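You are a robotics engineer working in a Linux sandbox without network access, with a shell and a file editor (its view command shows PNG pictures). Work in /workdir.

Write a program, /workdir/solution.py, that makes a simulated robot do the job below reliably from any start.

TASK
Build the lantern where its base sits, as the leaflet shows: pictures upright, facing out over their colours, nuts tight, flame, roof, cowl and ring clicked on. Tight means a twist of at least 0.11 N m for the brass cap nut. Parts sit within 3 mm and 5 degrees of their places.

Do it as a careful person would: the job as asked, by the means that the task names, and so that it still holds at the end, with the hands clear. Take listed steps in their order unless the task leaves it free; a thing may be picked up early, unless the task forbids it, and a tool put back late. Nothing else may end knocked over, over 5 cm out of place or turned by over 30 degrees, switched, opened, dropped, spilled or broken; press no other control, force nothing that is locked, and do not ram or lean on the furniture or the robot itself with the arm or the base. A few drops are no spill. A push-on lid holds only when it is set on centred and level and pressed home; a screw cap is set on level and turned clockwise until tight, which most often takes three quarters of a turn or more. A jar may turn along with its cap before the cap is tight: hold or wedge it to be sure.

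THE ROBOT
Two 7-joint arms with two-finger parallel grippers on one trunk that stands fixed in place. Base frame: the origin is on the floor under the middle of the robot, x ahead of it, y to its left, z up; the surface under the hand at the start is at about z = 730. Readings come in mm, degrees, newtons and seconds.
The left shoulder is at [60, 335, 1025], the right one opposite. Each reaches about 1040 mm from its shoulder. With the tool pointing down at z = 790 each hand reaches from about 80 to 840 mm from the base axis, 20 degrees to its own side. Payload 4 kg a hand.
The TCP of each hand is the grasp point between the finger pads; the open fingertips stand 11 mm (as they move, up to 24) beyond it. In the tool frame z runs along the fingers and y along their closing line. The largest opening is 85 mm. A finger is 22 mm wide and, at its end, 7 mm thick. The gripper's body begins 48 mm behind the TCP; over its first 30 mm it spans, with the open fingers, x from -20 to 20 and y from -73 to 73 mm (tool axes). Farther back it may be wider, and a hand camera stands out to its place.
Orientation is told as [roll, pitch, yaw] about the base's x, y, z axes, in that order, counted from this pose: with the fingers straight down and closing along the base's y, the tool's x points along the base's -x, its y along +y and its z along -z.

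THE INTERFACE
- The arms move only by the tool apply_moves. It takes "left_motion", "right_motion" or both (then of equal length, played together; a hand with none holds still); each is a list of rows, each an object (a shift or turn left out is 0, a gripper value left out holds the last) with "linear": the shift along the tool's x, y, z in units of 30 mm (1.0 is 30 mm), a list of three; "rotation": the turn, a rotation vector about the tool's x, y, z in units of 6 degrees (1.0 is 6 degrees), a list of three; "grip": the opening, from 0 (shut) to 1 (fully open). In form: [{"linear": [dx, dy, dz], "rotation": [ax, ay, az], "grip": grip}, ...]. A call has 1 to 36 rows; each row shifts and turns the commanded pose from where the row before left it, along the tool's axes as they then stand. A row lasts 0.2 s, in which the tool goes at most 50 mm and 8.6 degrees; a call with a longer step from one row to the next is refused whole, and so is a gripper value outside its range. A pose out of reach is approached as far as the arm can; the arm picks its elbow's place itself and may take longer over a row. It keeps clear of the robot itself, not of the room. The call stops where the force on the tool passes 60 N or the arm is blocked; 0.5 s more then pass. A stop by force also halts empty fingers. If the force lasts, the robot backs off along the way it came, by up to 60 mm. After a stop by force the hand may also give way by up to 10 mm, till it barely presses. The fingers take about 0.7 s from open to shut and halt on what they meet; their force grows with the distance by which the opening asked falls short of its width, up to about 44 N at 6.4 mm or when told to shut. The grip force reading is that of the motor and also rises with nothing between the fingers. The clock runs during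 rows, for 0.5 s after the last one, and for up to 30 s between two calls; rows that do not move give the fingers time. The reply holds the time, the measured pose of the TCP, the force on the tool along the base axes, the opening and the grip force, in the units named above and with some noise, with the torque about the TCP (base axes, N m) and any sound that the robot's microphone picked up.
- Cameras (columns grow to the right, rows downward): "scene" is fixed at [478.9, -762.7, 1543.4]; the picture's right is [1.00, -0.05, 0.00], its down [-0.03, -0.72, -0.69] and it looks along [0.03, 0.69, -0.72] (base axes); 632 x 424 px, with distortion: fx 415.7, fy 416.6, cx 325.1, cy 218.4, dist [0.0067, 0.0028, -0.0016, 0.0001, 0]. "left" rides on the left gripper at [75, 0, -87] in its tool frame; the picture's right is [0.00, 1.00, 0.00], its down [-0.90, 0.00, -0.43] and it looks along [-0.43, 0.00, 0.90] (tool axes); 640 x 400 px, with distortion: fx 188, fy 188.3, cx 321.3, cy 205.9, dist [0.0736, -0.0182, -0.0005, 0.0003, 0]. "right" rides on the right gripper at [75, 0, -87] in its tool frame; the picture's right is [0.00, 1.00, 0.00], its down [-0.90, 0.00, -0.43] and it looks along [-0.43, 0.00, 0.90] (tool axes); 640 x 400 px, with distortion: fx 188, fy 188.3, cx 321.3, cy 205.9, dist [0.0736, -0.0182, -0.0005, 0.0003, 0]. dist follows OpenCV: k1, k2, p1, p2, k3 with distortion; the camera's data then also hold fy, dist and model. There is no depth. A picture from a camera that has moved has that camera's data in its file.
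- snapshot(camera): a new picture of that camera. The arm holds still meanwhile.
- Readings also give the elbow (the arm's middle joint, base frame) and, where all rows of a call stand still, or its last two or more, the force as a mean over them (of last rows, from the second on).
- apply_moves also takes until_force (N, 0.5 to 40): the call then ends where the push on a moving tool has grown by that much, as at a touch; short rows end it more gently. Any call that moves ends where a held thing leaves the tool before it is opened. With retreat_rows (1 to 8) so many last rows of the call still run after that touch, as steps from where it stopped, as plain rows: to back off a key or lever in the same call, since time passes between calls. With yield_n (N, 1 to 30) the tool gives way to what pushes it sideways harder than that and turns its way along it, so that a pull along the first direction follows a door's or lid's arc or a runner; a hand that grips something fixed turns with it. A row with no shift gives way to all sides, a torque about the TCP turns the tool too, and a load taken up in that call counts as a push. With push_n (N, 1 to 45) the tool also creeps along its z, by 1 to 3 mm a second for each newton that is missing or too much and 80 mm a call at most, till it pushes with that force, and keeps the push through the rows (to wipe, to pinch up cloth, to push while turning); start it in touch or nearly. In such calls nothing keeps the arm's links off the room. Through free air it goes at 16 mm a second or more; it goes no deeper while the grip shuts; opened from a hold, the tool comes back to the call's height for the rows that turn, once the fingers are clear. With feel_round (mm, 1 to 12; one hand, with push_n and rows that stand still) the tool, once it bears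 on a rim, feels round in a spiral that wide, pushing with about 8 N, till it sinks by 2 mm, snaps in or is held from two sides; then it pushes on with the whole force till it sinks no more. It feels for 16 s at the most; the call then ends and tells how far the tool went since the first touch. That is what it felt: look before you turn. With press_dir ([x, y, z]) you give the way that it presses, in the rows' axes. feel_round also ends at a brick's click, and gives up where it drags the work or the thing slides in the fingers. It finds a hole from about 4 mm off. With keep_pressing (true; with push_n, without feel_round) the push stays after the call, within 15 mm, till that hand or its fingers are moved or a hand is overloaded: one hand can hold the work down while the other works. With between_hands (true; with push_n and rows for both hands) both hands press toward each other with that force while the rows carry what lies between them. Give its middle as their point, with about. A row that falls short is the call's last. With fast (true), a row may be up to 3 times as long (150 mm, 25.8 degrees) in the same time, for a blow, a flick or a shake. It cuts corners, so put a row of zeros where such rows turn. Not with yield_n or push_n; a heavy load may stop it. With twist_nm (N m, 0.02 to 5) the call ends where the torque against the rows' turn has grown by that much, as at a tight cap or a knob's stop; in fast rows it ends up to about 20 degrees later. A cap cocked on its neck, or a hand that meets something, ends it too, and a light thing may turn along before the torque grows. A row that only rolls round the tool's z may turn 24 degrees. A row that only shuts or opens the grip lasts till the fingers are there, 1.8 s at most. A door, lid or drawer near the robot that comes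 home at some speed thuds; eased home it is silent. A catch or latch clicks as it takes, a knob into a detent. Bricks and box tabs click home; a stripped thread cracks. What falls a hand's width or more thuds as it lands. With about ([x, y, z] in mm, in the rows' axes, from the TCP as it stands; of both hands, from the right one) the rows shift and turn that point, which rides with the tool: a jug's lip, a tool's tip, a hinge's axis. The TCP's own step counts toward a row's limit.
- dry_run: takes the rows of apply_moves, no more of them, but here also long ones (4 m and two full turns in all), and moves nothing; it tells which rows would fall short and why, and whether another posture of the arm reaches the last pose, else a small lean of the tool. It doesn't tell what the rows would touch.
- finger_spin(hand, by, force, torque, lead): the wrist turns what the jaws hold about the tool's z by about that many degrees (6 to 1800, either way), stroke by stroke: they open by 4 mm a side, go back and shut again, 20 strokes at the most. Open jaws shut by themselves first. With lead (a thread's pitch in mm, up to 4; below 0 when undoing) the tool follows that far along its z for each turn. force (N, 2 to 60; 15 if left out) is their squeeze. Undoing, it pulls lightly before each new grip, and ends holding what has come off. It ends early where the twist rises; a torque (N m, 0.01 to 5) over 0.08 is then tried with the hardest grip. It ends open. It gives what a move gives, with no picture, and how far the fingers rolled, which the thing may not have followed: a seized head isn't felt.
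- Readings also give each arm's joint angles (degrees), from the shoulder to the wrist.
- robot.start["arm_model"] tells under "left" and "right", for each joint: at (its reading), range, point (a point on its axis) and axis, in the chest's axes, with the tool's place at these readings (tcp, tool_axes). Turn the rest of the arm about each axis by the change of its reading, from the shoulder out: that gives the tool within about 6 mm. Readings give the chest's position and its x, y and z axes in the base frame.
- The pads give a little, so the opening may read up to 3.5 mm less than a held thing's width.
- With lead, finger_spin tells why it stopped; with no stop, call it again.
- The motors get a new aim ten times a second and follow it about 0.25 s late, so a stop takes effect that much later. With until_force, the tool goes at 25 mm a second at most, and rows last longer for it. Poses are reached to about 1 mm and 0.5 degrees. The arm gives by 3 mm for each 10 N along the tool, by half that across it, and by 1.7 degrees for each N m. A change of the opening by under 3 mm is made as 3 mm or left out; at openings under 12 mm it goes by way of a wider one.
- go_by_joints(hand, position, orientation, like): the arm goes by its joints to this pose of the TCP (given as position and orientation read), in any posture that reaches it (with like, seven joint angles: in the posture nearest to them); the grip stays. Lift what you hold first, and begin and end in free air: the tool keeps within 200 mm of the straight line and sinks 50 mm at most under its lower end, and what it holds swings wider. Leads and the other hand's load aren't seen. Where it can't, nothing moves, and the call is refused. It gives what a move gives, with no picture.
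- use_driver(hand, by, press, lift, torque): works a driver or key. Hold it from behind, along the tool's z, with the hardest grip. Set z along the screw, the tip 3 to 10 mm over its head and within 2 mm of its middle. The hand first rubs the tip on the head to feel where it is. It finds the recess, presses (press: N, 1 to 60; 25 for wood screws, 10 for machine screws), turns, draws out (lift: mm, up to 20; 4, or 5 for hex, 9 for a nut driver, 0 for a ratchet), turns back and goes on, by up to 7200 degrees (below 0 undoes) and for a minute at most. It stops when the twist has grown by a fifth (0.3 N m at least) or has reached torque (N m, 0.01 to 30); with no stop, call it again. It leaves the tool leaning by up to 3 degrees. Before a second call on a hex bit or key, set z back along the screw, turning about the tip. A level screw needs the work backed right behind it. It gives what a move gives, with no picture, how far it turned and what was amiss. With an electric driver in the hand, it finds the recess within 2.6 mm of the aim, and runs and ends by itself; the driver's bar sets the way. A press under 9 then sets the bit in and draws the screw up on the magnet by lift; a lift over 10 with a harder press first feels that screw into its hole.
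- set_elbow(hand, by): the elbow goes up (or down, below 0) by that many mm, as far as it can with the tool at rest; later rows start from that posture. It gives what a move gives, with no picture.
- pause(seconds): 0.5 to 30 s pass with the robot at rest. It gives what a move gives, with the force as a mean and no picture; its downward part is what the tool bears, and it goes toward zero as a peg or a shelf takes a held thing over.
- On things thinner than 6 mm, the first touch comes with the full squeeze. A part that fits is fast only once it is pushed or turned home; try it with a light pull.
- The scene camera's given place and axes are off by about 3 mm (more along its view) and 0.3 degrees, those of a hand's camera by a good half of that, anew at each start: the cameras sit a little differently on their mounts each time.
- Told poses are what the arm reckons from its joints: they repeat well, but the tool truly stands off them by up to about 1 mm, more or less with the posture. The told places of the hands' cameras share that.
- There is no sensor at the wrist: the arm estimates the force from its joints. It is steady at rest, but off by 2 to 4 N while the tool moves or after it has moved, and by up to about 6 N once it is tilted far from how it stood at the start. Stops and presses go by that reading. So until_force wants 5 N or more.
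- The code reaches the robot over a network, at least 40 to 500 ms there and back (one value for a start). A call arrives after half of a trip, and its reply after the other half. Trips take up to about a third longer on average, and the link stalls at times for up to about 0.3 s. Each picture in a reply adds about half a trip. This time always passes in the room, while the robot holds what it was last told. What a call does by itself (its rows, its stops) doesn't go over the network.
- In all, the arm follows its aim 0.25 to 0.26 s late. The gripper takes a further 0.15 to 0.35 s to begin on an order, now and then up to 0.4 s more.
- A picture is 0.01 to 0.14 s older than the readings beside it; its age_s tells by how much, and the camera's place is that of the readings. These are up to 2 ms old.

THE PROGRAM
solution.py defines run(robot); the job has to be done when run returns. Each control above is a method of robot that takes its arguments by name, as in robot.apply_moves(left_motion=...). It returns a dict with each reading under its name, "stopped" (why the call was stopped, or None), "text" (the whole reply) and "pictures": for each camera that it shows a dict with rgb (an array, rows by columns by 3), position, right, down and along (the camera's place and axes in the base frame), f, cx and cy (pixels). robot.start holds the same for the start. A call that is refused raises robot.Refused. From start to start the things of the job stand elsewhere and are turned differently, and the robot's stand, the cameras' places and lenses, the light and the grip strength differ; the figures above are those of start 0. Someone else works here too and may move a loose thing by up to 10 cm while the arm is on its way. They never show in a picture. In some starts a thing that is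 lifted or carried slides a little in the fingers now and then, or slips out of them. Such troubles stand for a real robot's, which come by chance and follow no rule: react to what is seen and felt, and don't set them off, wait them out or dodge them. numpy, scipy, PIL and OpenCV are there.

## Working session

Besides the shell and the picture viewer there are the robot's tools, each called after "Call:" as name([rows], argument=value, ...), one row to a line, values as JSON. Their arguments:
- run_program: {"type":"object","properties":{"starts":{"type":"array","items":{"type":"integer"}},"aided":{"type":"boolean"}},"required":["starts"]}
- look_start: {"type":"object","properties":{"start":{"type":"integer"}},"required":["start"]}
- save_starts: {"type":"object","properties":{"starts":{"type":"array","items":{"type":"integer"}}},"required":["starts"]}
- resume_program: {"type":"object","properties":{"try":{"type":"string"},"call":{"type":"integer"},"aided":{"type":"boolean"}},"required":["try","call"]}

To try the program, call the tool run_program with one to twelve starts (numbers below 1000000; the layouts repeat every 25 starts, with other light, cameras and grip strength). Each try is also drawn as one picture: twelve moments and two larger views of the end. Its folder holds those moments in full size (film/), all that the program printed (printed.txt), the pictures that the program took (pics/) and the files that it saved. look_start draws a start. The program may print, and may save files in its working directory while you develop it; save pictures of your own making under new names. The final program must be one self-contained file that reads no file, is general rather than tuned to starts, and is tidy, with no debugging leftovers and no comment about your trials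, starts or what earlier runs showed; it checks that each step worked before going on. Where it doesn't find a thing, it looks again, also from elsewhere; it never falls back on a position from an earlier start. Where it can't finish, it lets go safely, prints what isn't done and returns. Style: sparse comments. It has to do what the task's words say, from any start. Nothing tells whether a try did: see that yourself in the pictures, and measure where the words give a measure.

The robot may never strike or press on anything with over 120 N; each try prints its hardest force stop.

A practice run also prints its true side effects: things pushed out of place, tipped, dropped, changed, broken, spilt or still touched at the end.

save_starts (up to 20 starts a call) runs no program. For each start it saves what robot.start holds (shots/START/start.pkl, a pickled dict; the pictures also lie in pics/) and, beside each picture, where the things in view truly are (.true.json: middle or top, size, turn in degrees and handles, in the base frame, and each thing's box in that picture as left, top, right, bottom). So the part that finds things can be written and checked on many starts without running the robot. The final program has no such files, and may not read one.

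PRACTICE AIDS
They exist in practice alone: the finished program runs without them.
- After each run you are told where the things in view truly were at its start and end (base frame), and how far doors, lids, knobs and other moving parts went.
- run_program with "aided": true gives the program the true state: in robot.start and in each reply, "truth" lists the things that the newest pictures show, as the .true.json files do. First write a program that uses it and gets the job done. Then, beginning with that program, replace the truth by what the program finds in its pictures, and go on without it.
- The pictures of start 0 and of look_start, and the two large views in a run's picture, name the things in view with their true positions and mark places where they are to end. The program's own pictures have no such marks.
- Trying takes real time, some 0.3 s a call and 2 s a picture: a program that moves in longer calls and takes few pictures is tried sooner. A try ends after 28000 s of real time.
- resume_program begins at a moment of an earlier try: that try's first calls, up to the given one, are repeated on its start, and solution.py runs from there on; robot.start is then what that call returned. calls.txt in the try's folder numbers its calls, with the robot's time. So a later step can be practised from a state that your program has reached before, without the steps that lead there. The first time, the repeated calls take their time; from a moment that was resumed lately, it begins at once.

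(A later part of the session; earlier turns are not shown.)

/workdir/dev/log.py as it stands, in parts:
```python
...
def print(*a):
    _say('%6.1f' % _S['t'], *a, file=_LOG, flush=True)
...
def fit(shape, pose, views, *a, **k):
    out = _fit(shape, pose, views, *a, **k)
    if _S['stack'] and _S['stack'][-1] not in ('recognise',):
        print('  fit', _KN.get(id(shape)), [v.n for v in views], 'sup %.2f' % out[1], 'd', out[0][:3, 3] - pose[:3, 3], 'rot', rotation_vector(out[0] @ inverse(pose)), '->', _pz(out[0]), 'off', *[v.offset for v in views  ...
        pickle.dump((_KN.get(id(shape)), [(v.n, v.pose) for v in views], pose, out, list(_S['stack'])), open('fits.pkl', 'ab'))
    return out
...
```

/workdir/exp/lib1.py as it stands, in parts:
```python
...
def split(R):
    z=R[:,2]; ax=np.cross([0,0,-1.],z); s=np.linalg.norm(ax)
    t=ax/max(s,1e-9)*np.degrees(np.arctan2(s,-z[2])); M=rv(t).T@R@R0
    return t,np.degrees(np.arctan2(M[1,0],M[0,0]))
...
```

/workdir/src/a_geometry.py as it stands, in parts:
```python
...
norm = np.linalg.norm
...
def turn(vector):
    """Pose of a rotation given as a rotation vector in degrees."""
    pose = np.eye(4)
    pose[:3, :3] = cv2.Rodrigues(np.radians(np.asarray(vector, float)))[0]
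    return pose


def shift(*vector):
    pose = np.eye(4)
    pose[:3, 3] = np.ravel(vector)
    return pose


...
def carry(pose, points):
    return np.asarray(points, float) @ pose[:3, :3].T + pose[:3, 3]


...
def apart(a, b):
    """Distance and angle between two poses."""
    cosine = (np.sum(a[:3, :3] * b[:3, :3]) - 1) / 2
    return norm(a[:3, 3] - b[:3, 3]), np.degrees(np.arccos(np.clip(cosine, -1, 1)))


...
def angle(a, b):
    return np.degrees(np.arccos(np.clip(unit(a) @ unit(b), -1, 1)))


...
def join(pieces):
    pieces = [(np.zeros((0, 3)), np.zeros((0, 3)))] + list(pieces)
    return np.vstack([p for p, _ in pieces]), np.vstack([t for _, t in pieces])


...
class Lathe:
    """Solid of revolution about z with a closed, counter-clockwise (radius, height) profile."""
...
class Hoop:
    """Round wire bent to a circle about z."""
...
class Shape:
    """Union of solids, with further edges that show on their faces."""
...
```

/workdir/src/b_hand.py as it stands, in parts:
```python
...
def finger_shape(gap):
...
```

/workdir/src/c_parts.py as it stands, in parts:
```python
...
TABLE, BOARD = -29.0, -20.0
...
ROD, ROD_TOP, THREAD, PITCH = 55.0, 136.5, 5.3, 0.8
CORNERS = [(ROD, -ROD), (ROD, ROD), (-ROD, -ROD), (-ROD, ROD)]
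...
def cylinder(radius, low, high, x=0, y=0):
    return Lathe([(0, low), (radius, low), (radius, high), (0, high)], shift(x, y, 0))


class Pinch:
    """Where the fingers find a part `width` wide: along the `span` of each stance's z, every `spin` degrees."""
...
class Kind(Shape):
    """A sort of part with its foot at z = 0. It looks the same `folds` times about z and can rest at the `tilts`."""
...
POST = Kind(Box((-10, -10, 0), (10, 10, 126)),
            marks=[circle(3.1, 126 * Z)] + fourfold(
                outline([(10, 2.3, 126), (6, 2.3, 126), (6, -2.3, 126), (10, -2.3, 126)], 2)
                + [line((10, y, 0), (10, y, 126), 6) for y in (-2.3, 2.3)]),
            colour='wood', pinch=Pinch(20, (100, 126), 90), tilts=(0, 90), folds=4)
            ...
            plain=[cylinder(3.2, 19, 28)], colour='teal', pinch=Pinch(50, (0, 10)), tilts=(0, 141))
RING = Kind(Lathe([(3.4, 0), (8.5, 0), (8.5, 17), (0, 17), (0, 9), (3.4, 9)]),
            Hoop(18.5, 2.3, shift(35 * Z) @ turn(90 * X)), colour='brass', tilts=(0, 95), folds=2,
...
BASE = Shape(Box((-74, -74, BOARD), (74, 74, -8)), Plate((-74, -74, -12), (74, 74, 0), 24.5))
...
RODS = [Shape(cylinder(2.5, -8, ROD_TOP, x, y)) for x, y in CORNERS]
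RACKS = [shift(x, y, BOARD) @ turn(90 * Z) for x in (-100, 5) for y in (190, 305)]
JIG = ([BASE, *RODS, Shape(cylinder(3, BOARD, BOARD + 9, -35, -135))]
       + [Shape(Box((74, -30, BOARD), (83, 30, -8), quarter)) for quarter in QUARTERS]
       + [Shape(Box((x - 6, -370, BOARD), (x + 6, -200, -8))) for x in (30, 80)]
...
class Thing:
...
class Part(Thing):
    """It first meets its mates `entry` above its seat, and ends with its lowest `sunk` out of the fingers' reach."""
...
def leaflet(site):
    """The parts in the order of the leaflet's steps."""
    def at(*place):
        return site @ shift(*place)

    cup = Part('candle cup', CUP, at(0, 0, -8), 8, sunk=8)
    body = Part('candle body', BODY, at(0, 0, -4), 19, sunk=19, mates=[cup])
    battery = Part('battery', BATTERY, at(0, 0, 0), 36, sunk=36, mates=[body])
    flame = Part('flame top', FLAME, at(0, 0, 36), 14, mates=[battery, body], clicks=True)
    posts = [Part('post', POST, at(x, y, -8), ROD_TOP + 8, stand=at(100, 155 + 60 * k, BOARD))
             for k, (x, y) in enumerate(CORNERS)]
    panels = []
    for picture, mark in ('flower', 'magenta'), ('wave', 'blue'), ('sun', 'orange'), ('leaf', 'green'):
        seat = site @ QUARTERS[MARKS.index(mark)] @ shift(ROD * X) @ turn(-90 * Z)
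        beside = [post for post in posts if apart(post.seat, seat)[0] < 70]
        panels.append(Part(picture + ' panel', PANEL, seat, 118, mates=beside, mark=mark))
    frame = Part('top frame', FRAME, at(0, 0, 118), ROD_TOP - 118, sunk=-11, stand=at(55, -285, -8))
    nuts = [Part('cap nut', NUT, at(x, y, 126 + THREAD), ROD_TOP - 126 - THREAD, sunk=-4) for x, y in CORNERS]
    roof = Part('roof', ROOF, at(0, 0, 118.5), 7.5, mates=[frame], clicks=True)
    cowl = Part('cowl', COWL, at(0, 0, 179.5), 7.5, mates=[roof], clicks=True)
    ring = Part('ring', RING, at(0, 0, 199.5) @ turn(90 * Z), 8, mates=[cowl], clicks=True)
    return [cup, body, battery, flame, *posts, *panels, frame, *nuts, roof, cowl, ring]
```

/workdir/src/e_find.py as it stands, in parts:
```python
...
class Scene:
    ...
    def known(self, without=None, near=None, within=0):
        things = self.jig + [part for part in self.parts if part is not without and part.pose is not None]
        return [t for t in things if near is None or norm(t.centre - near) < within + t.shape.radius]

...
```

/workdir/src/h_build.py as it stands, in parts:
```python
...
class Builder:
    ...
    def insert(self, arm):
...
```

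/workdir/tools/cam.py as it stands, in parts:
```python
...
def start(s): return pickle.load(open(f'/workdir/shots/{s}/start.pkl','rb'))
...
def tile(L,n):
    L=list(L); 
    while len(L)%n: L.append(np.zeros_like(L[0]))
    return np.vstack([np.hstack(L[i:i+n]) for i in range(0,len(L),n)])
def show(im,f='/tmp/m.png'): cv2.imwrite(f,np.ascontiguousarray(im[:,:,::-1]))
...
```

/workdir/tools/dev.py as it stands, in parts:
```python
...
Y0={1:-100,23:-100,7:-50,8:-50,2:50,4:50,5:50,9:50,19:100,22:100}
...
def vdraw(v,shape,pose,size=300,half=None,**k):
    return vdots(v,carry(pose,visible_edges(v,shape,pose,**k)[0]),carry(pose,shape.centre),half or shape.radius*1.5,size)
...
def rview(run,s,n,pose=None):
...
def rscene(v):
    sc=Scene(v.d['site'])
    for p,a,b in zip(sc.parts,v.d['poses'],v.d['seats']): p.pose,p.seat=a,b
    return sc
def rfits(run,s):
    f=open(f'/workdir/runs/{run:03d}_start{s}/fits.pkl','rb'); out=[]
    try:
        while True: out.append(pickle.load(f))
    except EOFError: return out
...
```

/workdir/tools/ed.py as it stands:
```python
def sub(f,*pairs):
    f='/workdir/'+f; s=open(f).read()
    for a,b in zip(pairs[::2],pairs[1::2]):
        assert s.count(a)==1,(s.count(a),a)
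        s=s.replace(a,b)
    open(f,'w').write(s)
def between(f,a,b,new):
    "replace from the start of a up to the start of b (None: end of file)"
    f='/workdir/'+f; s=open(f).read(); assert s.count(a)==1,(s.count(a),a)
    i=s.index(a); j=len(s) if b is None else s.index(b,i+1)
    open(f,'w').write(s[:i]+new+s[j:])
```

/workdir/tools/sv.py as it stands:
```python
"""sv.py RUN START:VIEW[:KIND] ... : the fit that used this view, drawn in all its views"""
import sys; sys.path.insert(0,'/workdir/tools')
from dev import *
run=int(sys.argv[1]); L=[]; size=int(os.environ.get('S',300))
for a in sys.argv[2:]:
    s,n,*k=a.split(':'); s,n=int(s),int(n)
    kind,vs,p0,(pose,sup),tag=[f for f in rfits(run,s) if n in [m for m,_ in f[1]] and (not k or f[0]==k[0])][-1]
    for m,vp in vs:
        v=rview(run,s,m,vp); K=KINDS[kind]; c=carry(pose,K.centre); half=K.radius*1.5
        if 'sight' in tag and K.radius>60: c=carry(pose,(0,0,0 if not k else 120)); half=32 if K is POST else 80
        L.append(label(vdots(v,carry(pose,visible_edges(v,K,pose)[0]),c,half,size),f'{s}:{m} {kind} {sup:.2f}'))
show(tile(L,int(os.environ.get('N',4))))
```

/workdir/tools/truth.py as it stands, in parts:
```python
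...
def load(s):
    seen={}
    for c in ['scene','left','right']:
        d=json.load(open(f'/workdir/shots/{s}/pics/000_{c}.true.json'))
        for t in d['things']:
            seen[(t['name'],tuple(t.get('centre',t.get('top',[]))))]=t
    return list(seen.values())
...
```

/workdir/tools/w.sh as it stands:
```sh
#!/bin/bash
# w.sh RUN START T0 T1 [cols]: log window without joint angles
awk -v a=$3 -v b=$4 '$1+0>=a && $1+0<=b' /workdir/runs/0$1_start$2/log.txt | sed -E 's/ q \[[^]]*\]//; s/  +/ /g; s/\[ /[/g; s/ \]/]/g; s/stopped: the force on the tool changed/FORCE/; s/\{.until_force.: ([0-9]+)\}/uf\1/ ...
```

View /tmp/m.png

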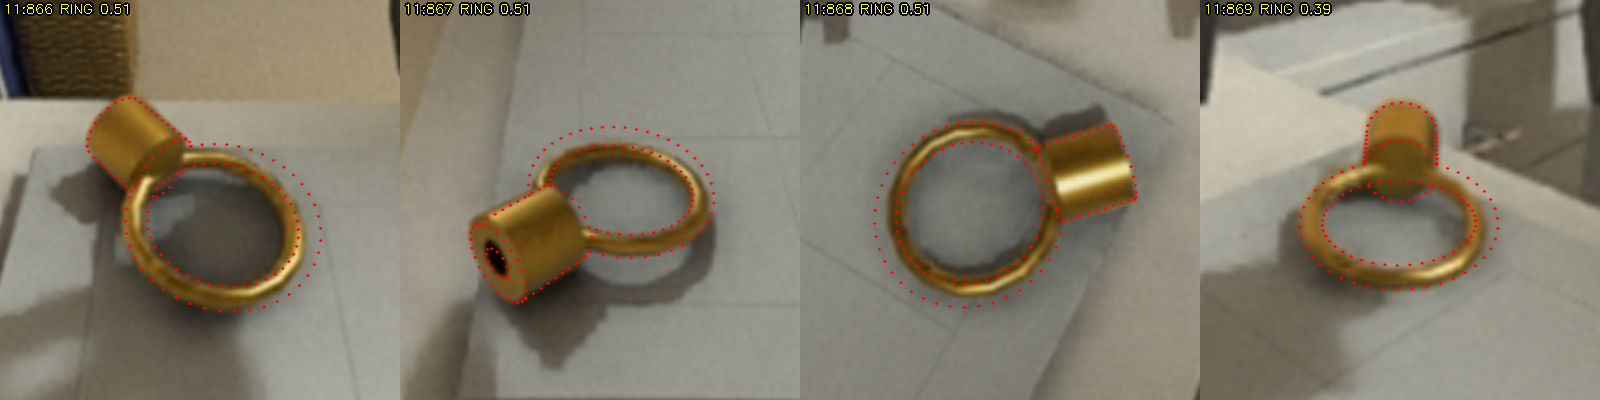

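```bash
cd /workdir && grep -n "recognise ring\|fit RING" runs/013_start*/log.txt | grep -v thorough | awk '{print}' | cut -c1-170 | grep -E "score 0.[4-9]|fit RING" | head -30; cat > /tmp/a.py <<'E'
import sys; sys.path.insert(0,'/workdir/tools')
from dev import *
from scipy.optimize import minimize
cases=[]
for s,n,extra in [(11,867,[869]),(8,615,[617])]:
    kind,vs,p0,(pose,sup),tag=[f for f in rfits(13,s) if n in [m for m,_ in f[1]]][-1]
    cases.append([[rview(13,s,m) for m in [m for m,_ in vs]+extra],pose])
def mk(R,w,c,r,h): return Shape(Lathe([(3.4,0),(r,0),(r,h),(0,h),(0,9),(3.4,9)]),Hoop(R,w,shift(c*Z)@turn(90*X)))
def ev(p,upd=False):
    sh=mk(*p); tot=0
    for c in cases:
        best=max((fit(sh,fit(sh,c[1]@turn(a*Z),c[0],(3,3,3,10,10,10),4)[0],c[0],(3,3,3,10,10,10),2) for a in ((-15,0,15) if upd else (0,))),key=lambda r:r[1])
        tot+=best[1]
        if upd: c[1]=best[0]
    return tot/len(cases)
p=np.array([17,2.2,33,8.5,17.]); b=ev(p,True); print(b)
for it in range(3):
    for i in range(5):
        for d in (0.5,-0.5) if i!=1 else (0.2,-0.2):
            while True:
                q=p.copy(); q[i]+=d/(1+(it>1)); e=ev(q)
                if e>b: b,p=e,q
                else: break
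    b=ev(p,True); print(p,b)
L=[]
for vs,pose in cases:
    print(pose[:3,3],'tilt',angle(pose[:3,2],Z),'roll',90-angle(pose[:3,0],Z),'low',carry(pose,mk(*p).points)[:,2].min())
    L+=[vdraw(v,mk(*p),pose,400) for v in vs]
show(tile(L,4))
E
python /tmp/a.py
```

```text
runs/013_start0/log.txt:51:  94.5   recognise ring [8, 15, 7] [469.1  27.1 746.7]  score 0.44 [457.7  15.2 747.9] tilt 99 cpu 3
runs/013_start11/log.txt:51:  88.8   recognise ring [13, 3, 11] [742.4  89.8 747.4]  score 0.42 [740.5  90.8 766.7] tilt 1 cpu 2
runs/013_start11/log.txt:55:  88.8   recognise ring [13, 20, 19] [ 472.4 -369.2  747.4]  score 0.59 [ 485.9 -355.7  746.1] tilt 96 cpu 3
runs/013_start11/log.txt:3003:5182.5   recognise ring [866, 867, 868] [ 485.9 -355.7  746.1]  score 0.51 [ 485.8 -352.8  747.3] tilt 97 cpu 3
runs/013_start11/log.txt:3008:5196.0   fit RING [869] sup 0.39 d [0.1 0.5 0.2] rot [-0.2  0.2 -0.9] -> [ 466.6 -372.1  750.8] t97.2@45 off
runs/013_start11/log.txt:3025:5222.8   recognise ring [870, 871, 872] [ 436.4 -357.2  738.4]  score 0.46 [ 453.5 -364.9  738.5] tilt 93 cpu 3
runs/013_start11/log.txt:3026:5222.8   recognise ring [870, 872, 871] [ 472.4 -381.2  738.4]  score 0.55 [ 456.3 -365.7  739.7] tilt 92 cpu 3
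runs/013_start11/log.txt:3039:5255.6   recognise ring [873, 874, 875] [ 456.3 -365.7  739.7]  score 0.51 [ 456.4 -363.8  738.2] tilt 96 cpu 3
runs/013_start11/log.txt:3050:5282.2   recognise ring [876, 877, 878] [ 457.  -364.6  741.8]  score 0.53 [ 456.7 -364.1  740. ] tilt 91 cpu 3
runs/013_start11/log.txt:3061:5309.1   recognise ring [879, 880, 881] [ 456.7 -364.1  740. ]  score 0.50 [ 456.4 -364.   739.3] tilt 93 cpu 3
runs/013_start11/log.txt:3072:5336.4   recognise ring [882, 883, 884] [ 455.7 -363.8  740.6]  score 0.47 [ 456.5 -363.4  739. ] tilt 93 cpu 3
runs/013_start2/log.txt:55:  94.1   recognise ring [12, 6, 20] [ 486.6 -109.1  747. ]  score 0.64 [ 502.4 -111.8  744.7] tilt 96 cpu 3
runs/013_start23/log.txt:50:  88.9   recognise ring [13, 20, 19] [ 558.7 -313.   746.8]  score 0.54 [ 542.  -304.4  745.8] tilt 96 cpu 1
runs/013_start23/log.txt:2591:4409.2   recognise ring [789, 790, 791] [ 542.  -304.4  745.8]  score 0.48 [ 540.8 -306.1  745.8] tilt 95 cpu 1
runs/013_start23/log.txt:2602:4435.2   recognise ring [792, 793, 794] [ 541.5 -305.9  744.8]  score 0.48 [ 541.1 -306.3  745.6] tilt 95 cpu 1
runs/013_start23/log.txt:2613:4461.3   recognise ring [795, 796, 797] [ 541.6 -306.2  744.6]  score 0.48 [ 540.1 -304.4  745.9] tilt 96 cpu 1
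runs/013_start23/log.txt:2624:4487.4   recognise ring [798, 799, 800] [ 540.4 -304.7  745.5]  score 0.49 [ 540.4 -304.   745.9] tilt 95 cpu 1
runs/013_start23/log.txt:2635:4513.6   recognise ring [801, 802, 803] [ 540.5 -304.6  745.4]  score 0.48 [ 540.2 -304.1  745.7] tilt 95 cpu 1
runs/013_start23/log.txt:2640:4526.4   fit RING [804] sup 0.51 d [0.1 0.1 0. ] rot [-0.1 -0.   0.7] -> [ 564.5 -317.2  751.4] t102.2@152 off
runs/013_start23/log.txt:2659:4553.7   recognise ring [805, 806, 807] [ 538.9 -404.7  746.9]  score 0.53 [ 537.9 -404.3  746.8] tilt 96 cpu 1
runs/013_start23/log.txt:2664:4562.5   fit RING [808] sup 0.42 d [ 0.2 -1.7  0. ] rot [-0.   0.  -1.5] -> [ 550.8 -430.6  749.8] t96.1@116 off
runs/013_start23/log.txt:2682:4591.6   recognise ring [809, 810, 811] [ 609.8 -395.7  766.5]  score 0.62 [ 609.8 -396.5  765.6] tilt 1 cpu 1
runs/013_start23/log.txt:2687:4602.4   fit RING [812] sup 0.53 d [-0.3  0.4  0. ] rot [ 0.2  0.  -0.7] -> [ 609.  -396.2  737.7] t1.1@8 off
runs/013_start23/log.txt:2700:4620.1   fit RING [813, 814] sup 0.62 d [-0.2 -1.2 -1.6] rot [ 0.1 -0.  -0. ] -> [ 496.7 -509.9  969.4] t0.4@-156 off [-0.1 -0.3  0.1] [-0.1
runs/013_start8/log.txt:53: 102.5   recognise ring [20, 18, 19] [ 507.2 -349.5  746.2]  score 0.56 [ 522.1 -348.3  744.4] tilt 95 cpu 1
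runs/013_start8/log.txt:2747:5362.5   recognise ring [610, 611, 612] [ 522.1 -348.3  744.4]  score 0.52 [ 520.3 -345.   745.2] tilt 96 cpu 1
runs/013_start8/log.txt:2752:5372.8   fit RING [613] sup 0.45 d [-0.3  0.1 -0. ] rot [-0.  -0.   0.3] -> [ 493.5 -350.1  751.1] t103.2@12 off
runs/013_start8/log.txt:2773:5408.8   recognise ring [614, 615, 616] [ 610.  -354.7  746.4]  score 0.49 [ 611.3 -355.1  745.2] tilt 96 cpu 1
runs/013_start8/log.txt:2778:5418.6   fit RING [617] sup 0.35 d [ 0.4  0.5 -0. ] rot [-0.   0.   1.6] -> [ 604.3 -381.3  748.2] t96.2@76 off
runs/013_start8/log.txt:2793:5452.7   recognise ring [618, 619, 620] [ 611.  -354.4  745.2]  score 0.51 [ 624.3 -369.8  745.8] tilt 96 cpu 1
0.39108315926562465
[18.   1.6 34.   9.  15. ] 0.49860334680564733
[18.  2. 34.  9. 15.] 0.5294860456805394
[17.75  2.   34.    8.75 15.  ] 0.5511435018192432
[ 466.35 -372.35  751.73] tilt 100.9920511050992 roll -4.744531950425397 low 739.6790367908814
[ 604.63 -379.68  749.45] tilt 98.92235619793958 roll 4.792985222957398 low 738.5103900018586
```

View /tmp/m.png

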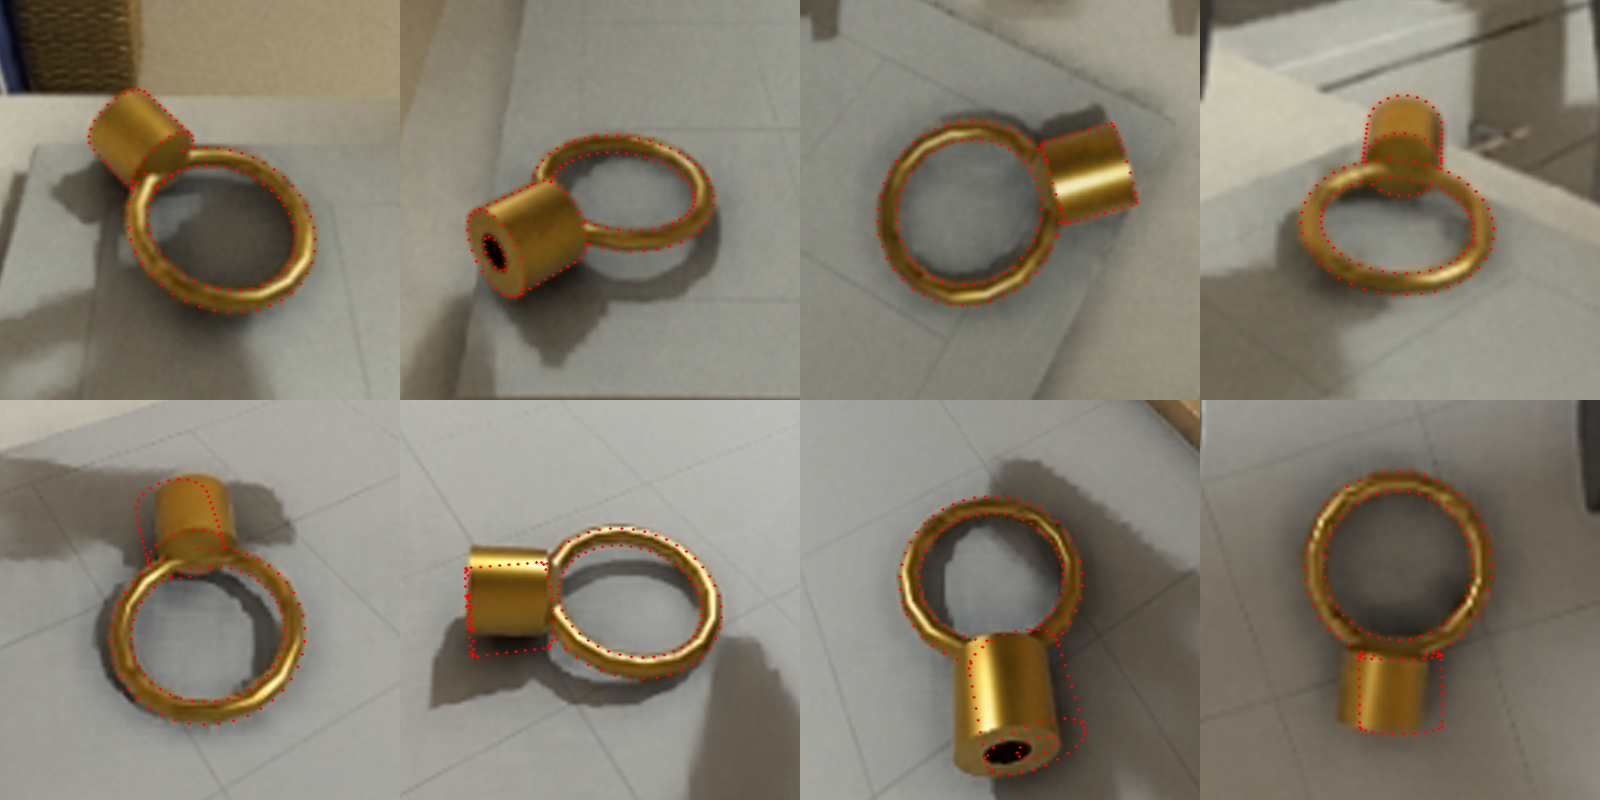

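```bash
cd /workdir && python - <<'E'
import json,glob,collections
S=collections.defaultdict(set)
for f in sorted(glob.glob('/workdir/shots/*/pics/*.true.json')):
    d=json.load(open(f)); d=d if isinstance(d,list) else d.get('things',d)
    for t in d:
        if 'ring' in t['name']: S[f.split('/')[3]].add((tuple(t.get('size')),t.get('tilt'),tuple(t['centre']),t.get('yaw')))
for k,v in S.items(): print(k,v)
E
cat > /tmp/a.py <<'E'
import sys; sys.path.insert(0,'/workdir/tools')
from dev import *
cases=[]
for s,n,extra in [(11,867,[869]),(8,615,[617]),(8,611,[613]),(23,802,[804]),(23,810,[812])]:
    kind,vs,p0,(pose,sup),tag=[f for f in rfits(13,s) if n in [m for m,_ in f[1]]][-1]
    cases.append([[rview(13,s,m) for m in [m for m,_ in vs]+extra],pose])
def mk(R,w,c,r,h): return Shape(Lathe([(3.4,0),(r,0),(r,h),(0,h),(0,9),(3.4,9)]),Hoop(R,w,shift(c*Z)@turn(90*X)))
def f2(sh,p,vs): return fit(sh,fit(sh,p,vs,(3,3,3,10,10,10),3)[0],vs,(3,3,3,10,10,10),1.5)
def ev(p,upd=False):
    sh=mk(*p); tot=0
    for c in cases:
        best=max((f2(sh,c[1]@shift(34*Z)@turn(a*Y)@shift(-34*Z),c[0]) for a in ((-12,-6,0,6,12) if upd else (0,))),key=lambda r:r[1])
        tot+=best[1]
        if upd: c[1]=best[0]
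    return tot/len(cases)
p=np.array([17,2.2,33,8.5,17.]); b=ev(p,True); print(b)
for it in range(3):
    for i in range(5):
        for d in (0.5,-0.5) if i!=1 else (0.2,-0.2):
            while True:
                q=p.copy(); q[i]+=d/(1+(it>0)); e=ev(q)
                if e>b: b,p=e,q
                else: break
    b=ev(p,True); print(p,b)
L=[]
for vs,pose in cases:
    print(pose[:3,3],'tilt',angle(pose[:3,2],Z),'roll',90-angle(pose[:3,0],Z),'low',carry(pose,mk(*p).points)[:,2].min())
    L+=[vdraw(v,mk(*p),pose,300) for v in vs]
show(tile(L[4:12]+L[16:],4))
E
python /tmp/a.py; tools/w.sh 13 23 4520 4625 200 | grep -v "settle\|pick 2\| move" | head -50
```

```text
0.4462211500928614
[18.   2.  34.   8.5 15. ] 0.5638127253878464
[17.75  2.   34.    8.75 15.  ] 0.6152892925359487
[17.75  2.   33.75  8.75 15.  ] 0.616527326251607
[ 466.39 -372.27  751.65] tilt 100.7842872410809 roll -4.7673074838878335 low 739.8244910400645
[ 600.06 -377.9   750.4 ] tilt 100.14088446744213 roll 3.02985149169227 low 739.1602202394746
[ 494.02 -349.92  750.57] tilt 100.49601290135215 roll 4.213380932705363 low 739.072395301421
[ 564.35 -317.13  751.19] tilt 100.00293487581386 roll -3.4802120054851713 low 739.9843007028953
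[ 609.36 -396.4   739.3 ] tilt 0.07333402328431524 roll 0.054322225030318805 low 739.2909702167967
4526.4 fit RING [804] sup 0.51 d [0.1 0.1 0.] rot [-0.1 -0. 0.7] -> [564.5 -317.2 751.4] t102.2@152 off
4527.6 r pick 1 [540.8 -307.5 799.4] [-2.4 -2.7 152.2] F [-0.2 0.4 0.7] g 59.1 0.0
4529.6 r pick 4 uf7 [539.8 -305.3 768.4] [-2.4 -2.7 152.2] F [-0.1 0.7 0.9] g 59.1 0.0
4533.6 r pick 1 [539.4 -304.5 763.5] [-2.5 -2.6 152.2] F [1.4 1.3 2.2] g 40.3 38.0
4535.3 r pick 5 [538.8 -304.1 808.5] [-2.5 -2.6 152.2] F [-1. 0.4 -0.5] g 40.3 38.6
4535.3 PICKED ring right cost 3.8 open 59.6 lean 4->10 
4539.1 r put_down 5 uf7 [539.2 -405.9 767.7] [-0.1 -9.8 115.1] F [0.3 0.1 0.] g 40.3 38.8
4540.8 r put_down 5 uf7 [539.4 -405.9 764.9] [-0.2 -9.7 115.1] F [0.6 -0.2 2.9] g 40.3 38.7
4542.1 r release 1 [539.5 -406.1 762.9] [-0.2 -9.7 115.] F [0.7 -0.5 1.] g 52.1 0.1
4543.6 r release 4 [541.9 -412.1 800.8] [-0.2 -9.7 115.1] F [-0.1 -0.2 1.9] g 52.1 0.1
4553.7 recognise ring [805, 806, 807] [538.9 -404.7 746.9] score 0.53 [537.9 -404.3 746.8] tilt 96 cpu 1
4553.7 recognise ring [805, 806, 807] [538.9 -404.7 746.9] {'thorough': True} score 0.53 [537.9 -404.3 746.8] tilt 96 cpu 5
4553.7 LOCATED ring [537.9 -404.3 746.8] cpu 7 
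4562.5 fit RING [808] sup 0.42 d [0.2 -1.7 0.] rot [-0. 0. -1.5] -> [550.8 -430.6 749.8] t96.1@116 off
4563.8 r pick 1 [523.2 -375.7 791.5] [0.6 -36.3 -64.6] F [-0.7 1. 1.] g 60.1 0.0
4565.7 r pick 4 uf7 [531.1 -391.9 767.3] [0.6 -36.3 -64.6] F [-0.9 -0.2 -0.2] g 60.1 0.1
4568.3 r pick 1 [533.4 -394.1 764.2] [0.5 -36. -64.8] F [-1.3 -1.1 0.6] g 40.3 38.5
4570.1 r pick 5 [533.5 -394.3 809.5] [0.5 -35.9 -64.8] F [-2. -2.8 -0.7] g 40.3 38.6
4570.1 PICKED ring right cost 4.4 open 59.6 lean 36->60 
4575.7 r put_down 5 uf7 [609.4 -413.8 780.4] [-0.1 60. -90.3] F [1.9 0.7 2.8] g 40.3 38.4
4577.4 r put_down 5 uf7 [609.7 -414.3 777.2] [0. 60.2 -90.2] F [0.5 0.5 5.8] g 40.3 38.1
4578.7 r release 1 [609.4 -414.1 776.] [0. 60.2 -90.2] F [0.3 0.6 4.4] g 52.1 0.0
4580.2 r release 4 [609.2 -446.8 795.2] [0. 60.2 -90.2] F [0.6 2.3 1.8] g 52.1 0.0
4591.6 recognise ring [809, 810, 811] [609.8 -395.7 766.5] score 0.62 [609.8 -396.5 765.6] tilt 1 cpu 1
4591.6 recognise ring [809, 810, 811] [609.8 -395.7 766.5] {'thorough': True} score 0.62 [609.8 -396.5 765.6] tilt 1 cpu 6
4591.6 LOCATED ring [609.8 -396.5 765.6] cpu 7 
4602.4 fit RING [812] sup 0.53 d [-0.3 0.4 0.] rot [0.2 0. -0.7] -> [609. -396.2 737.7] t1.1@8 off
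4603.6 r pick 1 [610. -395.7 798.7] [0.3 -1.1 177.1] F [1.3 -1. 0.8] g 35.3 0.0
4605.6 r pick 4 uf7 [609.5 -396.2 767.3] [0.3 -1.2 177.1] F [-0.1 0.2 0.5] g 35.3 0.0
4608.3 r pick 1 [609.6 -396.2 764.7] [-0.1 -0.8 177.1] F [1.3 -0.3 2.2] g 18.2 38.8
4609.9 r pick 5 [609.3 -395.8 810.6] [-0.1 -0.7 177.1] F [-0.3 0.1 -0.9] g 18.2 38.9
4609.9 PICKED ring right cost 1.5 open 35 lean 1->0 
4619.0 l post_helper 15 [588.6 -123.6 930.5] [-0.6 59.7 179.5] F [4.3 1.4 -2.6] g 85.1 0.2
4620.1 r insert 2 uf7 [496.8 -508.3 997.9] [0.3 0.1 -90.5] F [-0.6 1.5 0.5] g 18.2 38.6
4620.1 fit COWL [813, 814] sup 0.22 d [-0.7 -0.8 -0.1] rot [0.1 -0. -0.] -> [659.1 -125.8 937.6] t0.1@-123 off [-0.1 -0.3 0.1] [-0.1 -0.6 0.6]
4620.1 fit RING [813, 814] sup 0.62 d [-0.2 -1.2 -1.6] rot [0.1 -0. -0.] -> [496.7 -509.9 969.4] t0.4@-156 off [-0.1 -0.3 0.1] [-0.1 -0.6 0.6]
4620.1 SIGHT ring part [496.9 -508.4 970.9] t0.3@-162 seat [659.1 -125.8 957.8] t0.0@0 yaw 89.5/89.9 
4623.6 r insert 10 [659.6 -124.8 998.3] [0.3 0.1 -90.5] F [1. 0.2 0.8] g 18.2 38.8
4624.8 r insert 2 [659.3 -124.7 995.8] [-0.3 0. -90.] F [0.3 -0.3 0.8] g 18.2 38.3
```

View /tmp/m.png

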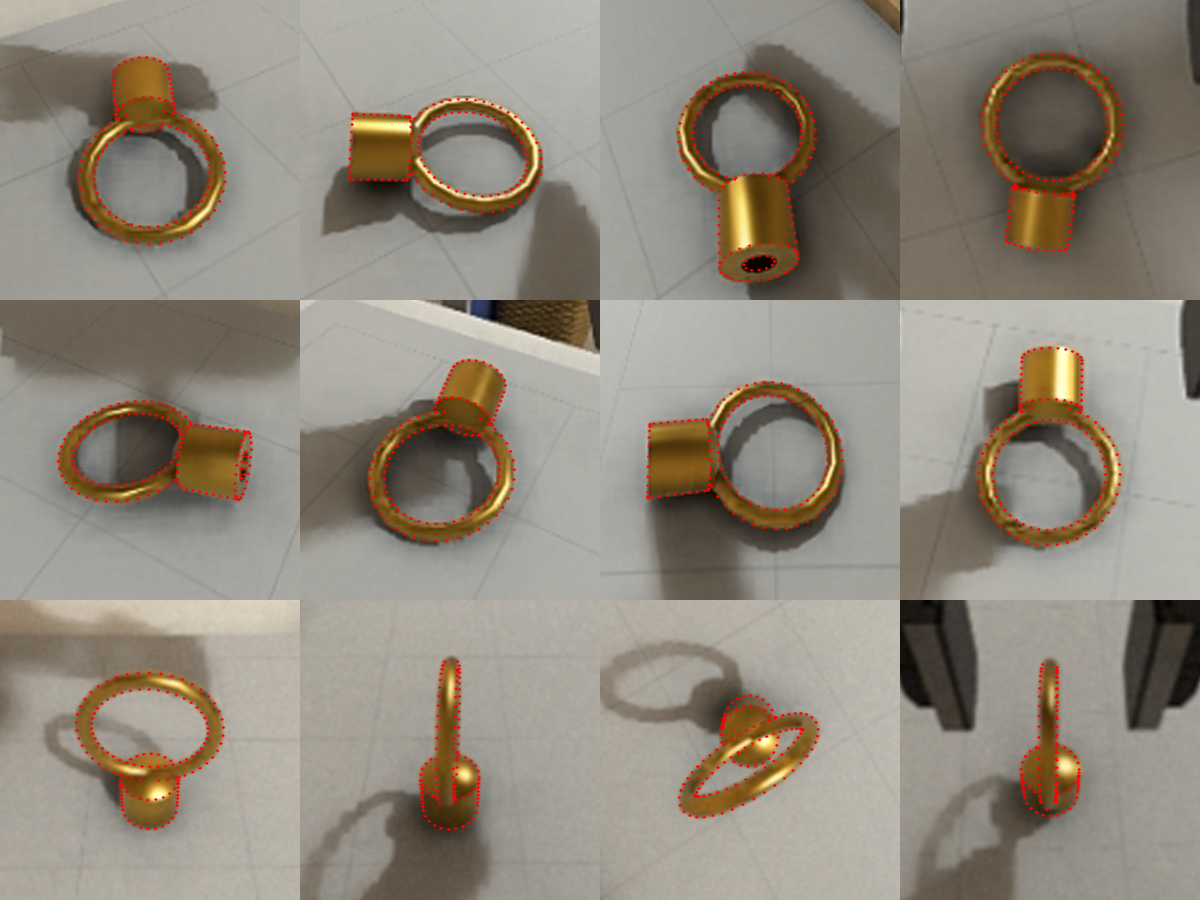

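```bash
cd /workdir && cat tools/moved.py; cat > /tmp/b.py <<'E'
import pickle,glob,numpy as np
for s in (0,2,8,11,23):
    last={}; out=[]
    for f in sorted(glob.glob(f'/workdir/runs/013_start{s}/v/*.pkl'),key=lambda f:int(f.split('/')[-1][:-4])):
        d=pickle.load(open(f,'rb'))
        if d['time']>2400: break
        for t in d['truth'] or []:
            if 'centre' not in t or 'nut' in t['name'] or 'post' in t['name']: continue
            c=np.array(t['centre'],float); n=t['name']
            if n in last and np.linalg.norm(c-last[n])>(0.9 if 'base' in n else 3) and ('base' in n or d['tag'][-1]!='sight') and not (abs(c[0]-660)<60 and c[2]>758 and 'base' not in n): out.append('%d %s %s->%s y%s'%(d['time'],n,last[n],c,t.get('yaw')))
            last[n]=c
    print(s,list(last)); print('\n'.join('   '+o for o in out[:12]))
E
python /tmp/b.py; python - <<'E'
import pickle
s=pickle.load(open('/workdir/shots/0/start.pkl','rb')); print(s['arm_model']['left']['range'], s['arm_model']['right']['range'])
E
```

```text
"""moments when things that were seen at rest changed place (from the truth saved with each view)"""
import sys,pickle,glob,numpy as np
run=int(sys.argv[1]); names=sys.argv[2].split(',')
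for s in sys.argv[3:]:
    last={}; print('start',s)
    for f in sorted(glob.glob(f'/workdir/runs/{run:03d}_start{s}/v/*.pkl'),key=lambda f:int(f.split('/')[-1][:-4])):
        d=pickle.load(open(f,'rb'))
        for t in d['truth'] or []:
            if any(n in t['name'] for n in names):
                o=last.get(t['name'])
                if o and (np.linalg.norm(np.subtract(o[0],t['centre']))>1.8): print('  ',t['name'],o[1],'->',d['time'],f.split('/')[-1],o[0],t['centre'],t['tilt'])
                last[t['name']]=(t['centre'],d['time'])
0 ['candle cup', 'candle body', 'battery', 'leaf panel', 'sun panel', 'wave panel', 'flower panel', 'top frame', 'flame top', 'lantern roof', 'chimney cowl']
   289 battery [ 612. -425.  743.]->[ 579. -324.  764.] y29.0
   417 flame top [ 502. -309.  758.]->[ 580. -245.  762.] y101.0
2 ['candle cup', 'candle body', 'battery', 'leaf panel', 'sun panel', 'wave panel', 'flower panel', 'top frame', 'flame top']
   375 flame top [ 529. -205.  758.]->[ 540. -265.  762.] y-60.0
8 ['candle cup', 'candle body', 'battery', 'leaf panel', 'sun panel', 'wave panel', 'flower panel', 'top frame', 'flame top']
   414 flame top [ 579. -342.  758.]->[ 569. -265.  762.] y-60.0
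11 ['candle cup', 'candle body', 'battery', 'leaf panel', 'sun panel', 'wave panel', 'flower panel', 'top frame', 'flame top', 'lantern roof']
   343 flame top [ 606. -147.  758.]->[ 560. -206.  762.] y177.0
23 ['candle cup', 'candle body', 'battery', 'leaf panel', 'sun panel', 'wave panel', 'flower panel', 'top frame', 'flame top']
   330 flame top [ 640. -244.  758.]->[ 569. -405.  762.] y118.0
[[-175.0, 175.0], [-126.0, 126.0], [-175.0, 175.0], [2.0, 145.0], [-175.0, 175.0], [-117.0, 117.0], [-175.0, 175.0]] [[-175.0, 175.0], [-126.0, 126.0], [-175.0, 175.0], [2.0, 145.0], [-175.0, 175.0], [-117.0, 117.0], [-175.0, 175.0]]
```

```bash
cd /workdir && python - <<'E'
import sys; sys.path.insert(0,'tools')
from ed import *
between('src/c_parts.py',"RING = Kind(","\nBASE = ","""RING = Kind(Lathe([(3.4, 0), (8.9, 0), (8.9, 15), (0, 15), (0, 9), (3.4, 9)]),
            Hoop(17.8, 2.1, shift(34 * Z) @ turn(90 * X)), colour='brass', tilts=(0, 100), folds=2,
            pinch=Pinch(4.4, (17, 54), 180), pinch_lying=Pinch(40.4, (29, 37), 180, [turn(90 * Z)]))
""")
sub('src/c_parts.py',"""JIG = ([BASE, *RODS, Shape(cylinder(3, BOARD, BOARD + 9, -35, -135))]
""","""PEGS = [(100, y) for y in (155, 215, 275, 335)]
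JIG = ([BASE, *RODS, Shape(cylinder(3, BOARD, BOARD + 9, -35, -135))]
       + [Shape(cylinder(2.6, BOARD, BOARD + 36, x, y)) for x, y in PEGS]
""","""    posts = [Part('post', POST, at(x, y, -8), ROD_TOP + 8, stand=at(100, 155 + 60 * k, BOARD))
             for k, (x, y) in enumerate(CORNERS)]
""","""    posts = [Part('post', POST, at(*corner, -8), ROD_TOP + 8, stand=at(*peg, BOARD)) for corner, peg in zip(CORNERS, PEGS)]
""")
E
tools/w.sh 13 11 3064 3125 170 | grep -E "fit PANEL|SIGHT|LOWERED"; cat > tools/sights.py <<'E'
"""all first sights of a run, as cases for the in-hand fit"""
import sys; sys.path.insert(0,'/workdir/tools')
from dev import *
def cases(run,s):
    for kind,vs,p0,out,tag in rfits(run,s):
        if 'sight' not in tag: continue
        d=pickle.load(open(f'/workdir/runs/{run:03d}_start{s}/v/{vs[0][0]}.pkl','rb'))
        pose,gap,idx,hold=[a for a in d['arms'] if a[2] is not None][0]
        if apart(pose@hold,p0)[0]>2: continue
        views=[rview(run,s,n,p) for n,p in vs]; sc=rscene(views[0]); part=sc.parts[idx]
        tt=[t for v in views for t in v.truth or [] if part.name in t['name'] and norm(t['centre']-part.centre)<30]
        if not tt: continue
        others=sc.known(part,part.seat[:3,3],200)+[Thing(finger_shape(round(gap)),pose)]
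        yield dict(kind=kind,views=views,part=part,tool=shift(views[0].offset)@pose,hold=hold,gap=gap,others=others,truth=tt[0],old=out,time=d['time'],err=np.array([660,-25+Y0.get(s%25,0),759])-sc.site[:3,3])
E
```

```text
3073.2 fit PANEL [465, 466] sup 0.69 d [0.7 -0.2 1.2] rot [0.3 -0.1 -0.2] -> [606.4 -24.8 882.4] t0.2@-55 off [-0.6 -0.1 0.] [-0.1 -0.6 0.2]
3073.2 SIGHT leaf panel part [606.4 -24.5 881.2] t0.2@27 seat [605.2 -24.5 758.9] t0.0@0 yaw 90.0/89.9 TRUE-est [0.4 0.4 -0.2] tilt 0/0.2 yaw -90.0
3093.3 LOWERED leaf panel proud 3.9 TRUE-est [0.6 0.8 -3.8] tilt 0/0.2 yaw -90.0
3098.0 fit PANEL [467, 468] sup 0.65 d [-0.4 -1.1 -0.5] rot [-0.4 0.2 -0.1] -> [603.6 -24.6 880.7] t0.4@61 off [-0.6 -0.2 0.3] [-0.2 -0.6 0.2]
3098.0 SIGHT leaf panel part [604.6 -23.2 880.9] t0.1@-74 seat [605. -24.7 758.9] t0.0@0 yaw 89.7/89.6 TRUE-est [0.4 1.3 -3.9] tilt 0/0.1 yaw -90.0
3109.0 LOWERED leaf panel proud 118.3 TRUE-est [1.1 3.3 -3.2] tilt 3/0.6 yaw -90.0
3111.0 fit PANEL [469, 470] sup 0.46 d [0.5 1.9 -0.5] rot [1.1 -0.1 -0.2] -> [604.8 -25.7 881.6] t0.4@-72 off [-0.8 -0.3 0.4] [-0.2 -0.8 0.1]
3111.0 SIGHT leaf panel part [605. -27.3 881.6] t0.7@74 seat [605.1 -24.6 758.9] t0.0@0 yaw 89.7/89.4 TRUE-est [0.8 3.7 -2.6] tilt 3/0.7 yaw -90.0
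3119.6 LOWERED leaf panel proud 119.0 TRUE-est [1.5 3. -2.8] tilt 2/0.1 yaw -90.0
3121.4 fit PANEL [471, 472] sup 0.67 d [0.7 3.2 0.3] rot [2.4 -0. -0.1] -> [604.9 -21.9 882.] t2.4@-88 off [-0.8 -0.4 0.4] [-0.1 -0.9 0.2]
3121.4 SIGHT leaf panel part [605. -24.8 881.4] t0.1@-2 seat [605.2 -24.3 758.9] t0.0@0 yaw 89.7/89.4 TRUE-est [0.9 2.8 -2.4] tilt 2/0.1 yaw -90.0
```

```bash
cd /workdir && S=480 N=4 python tools/sv.py 13 11:465 11:467
```

```text
(no output)
```

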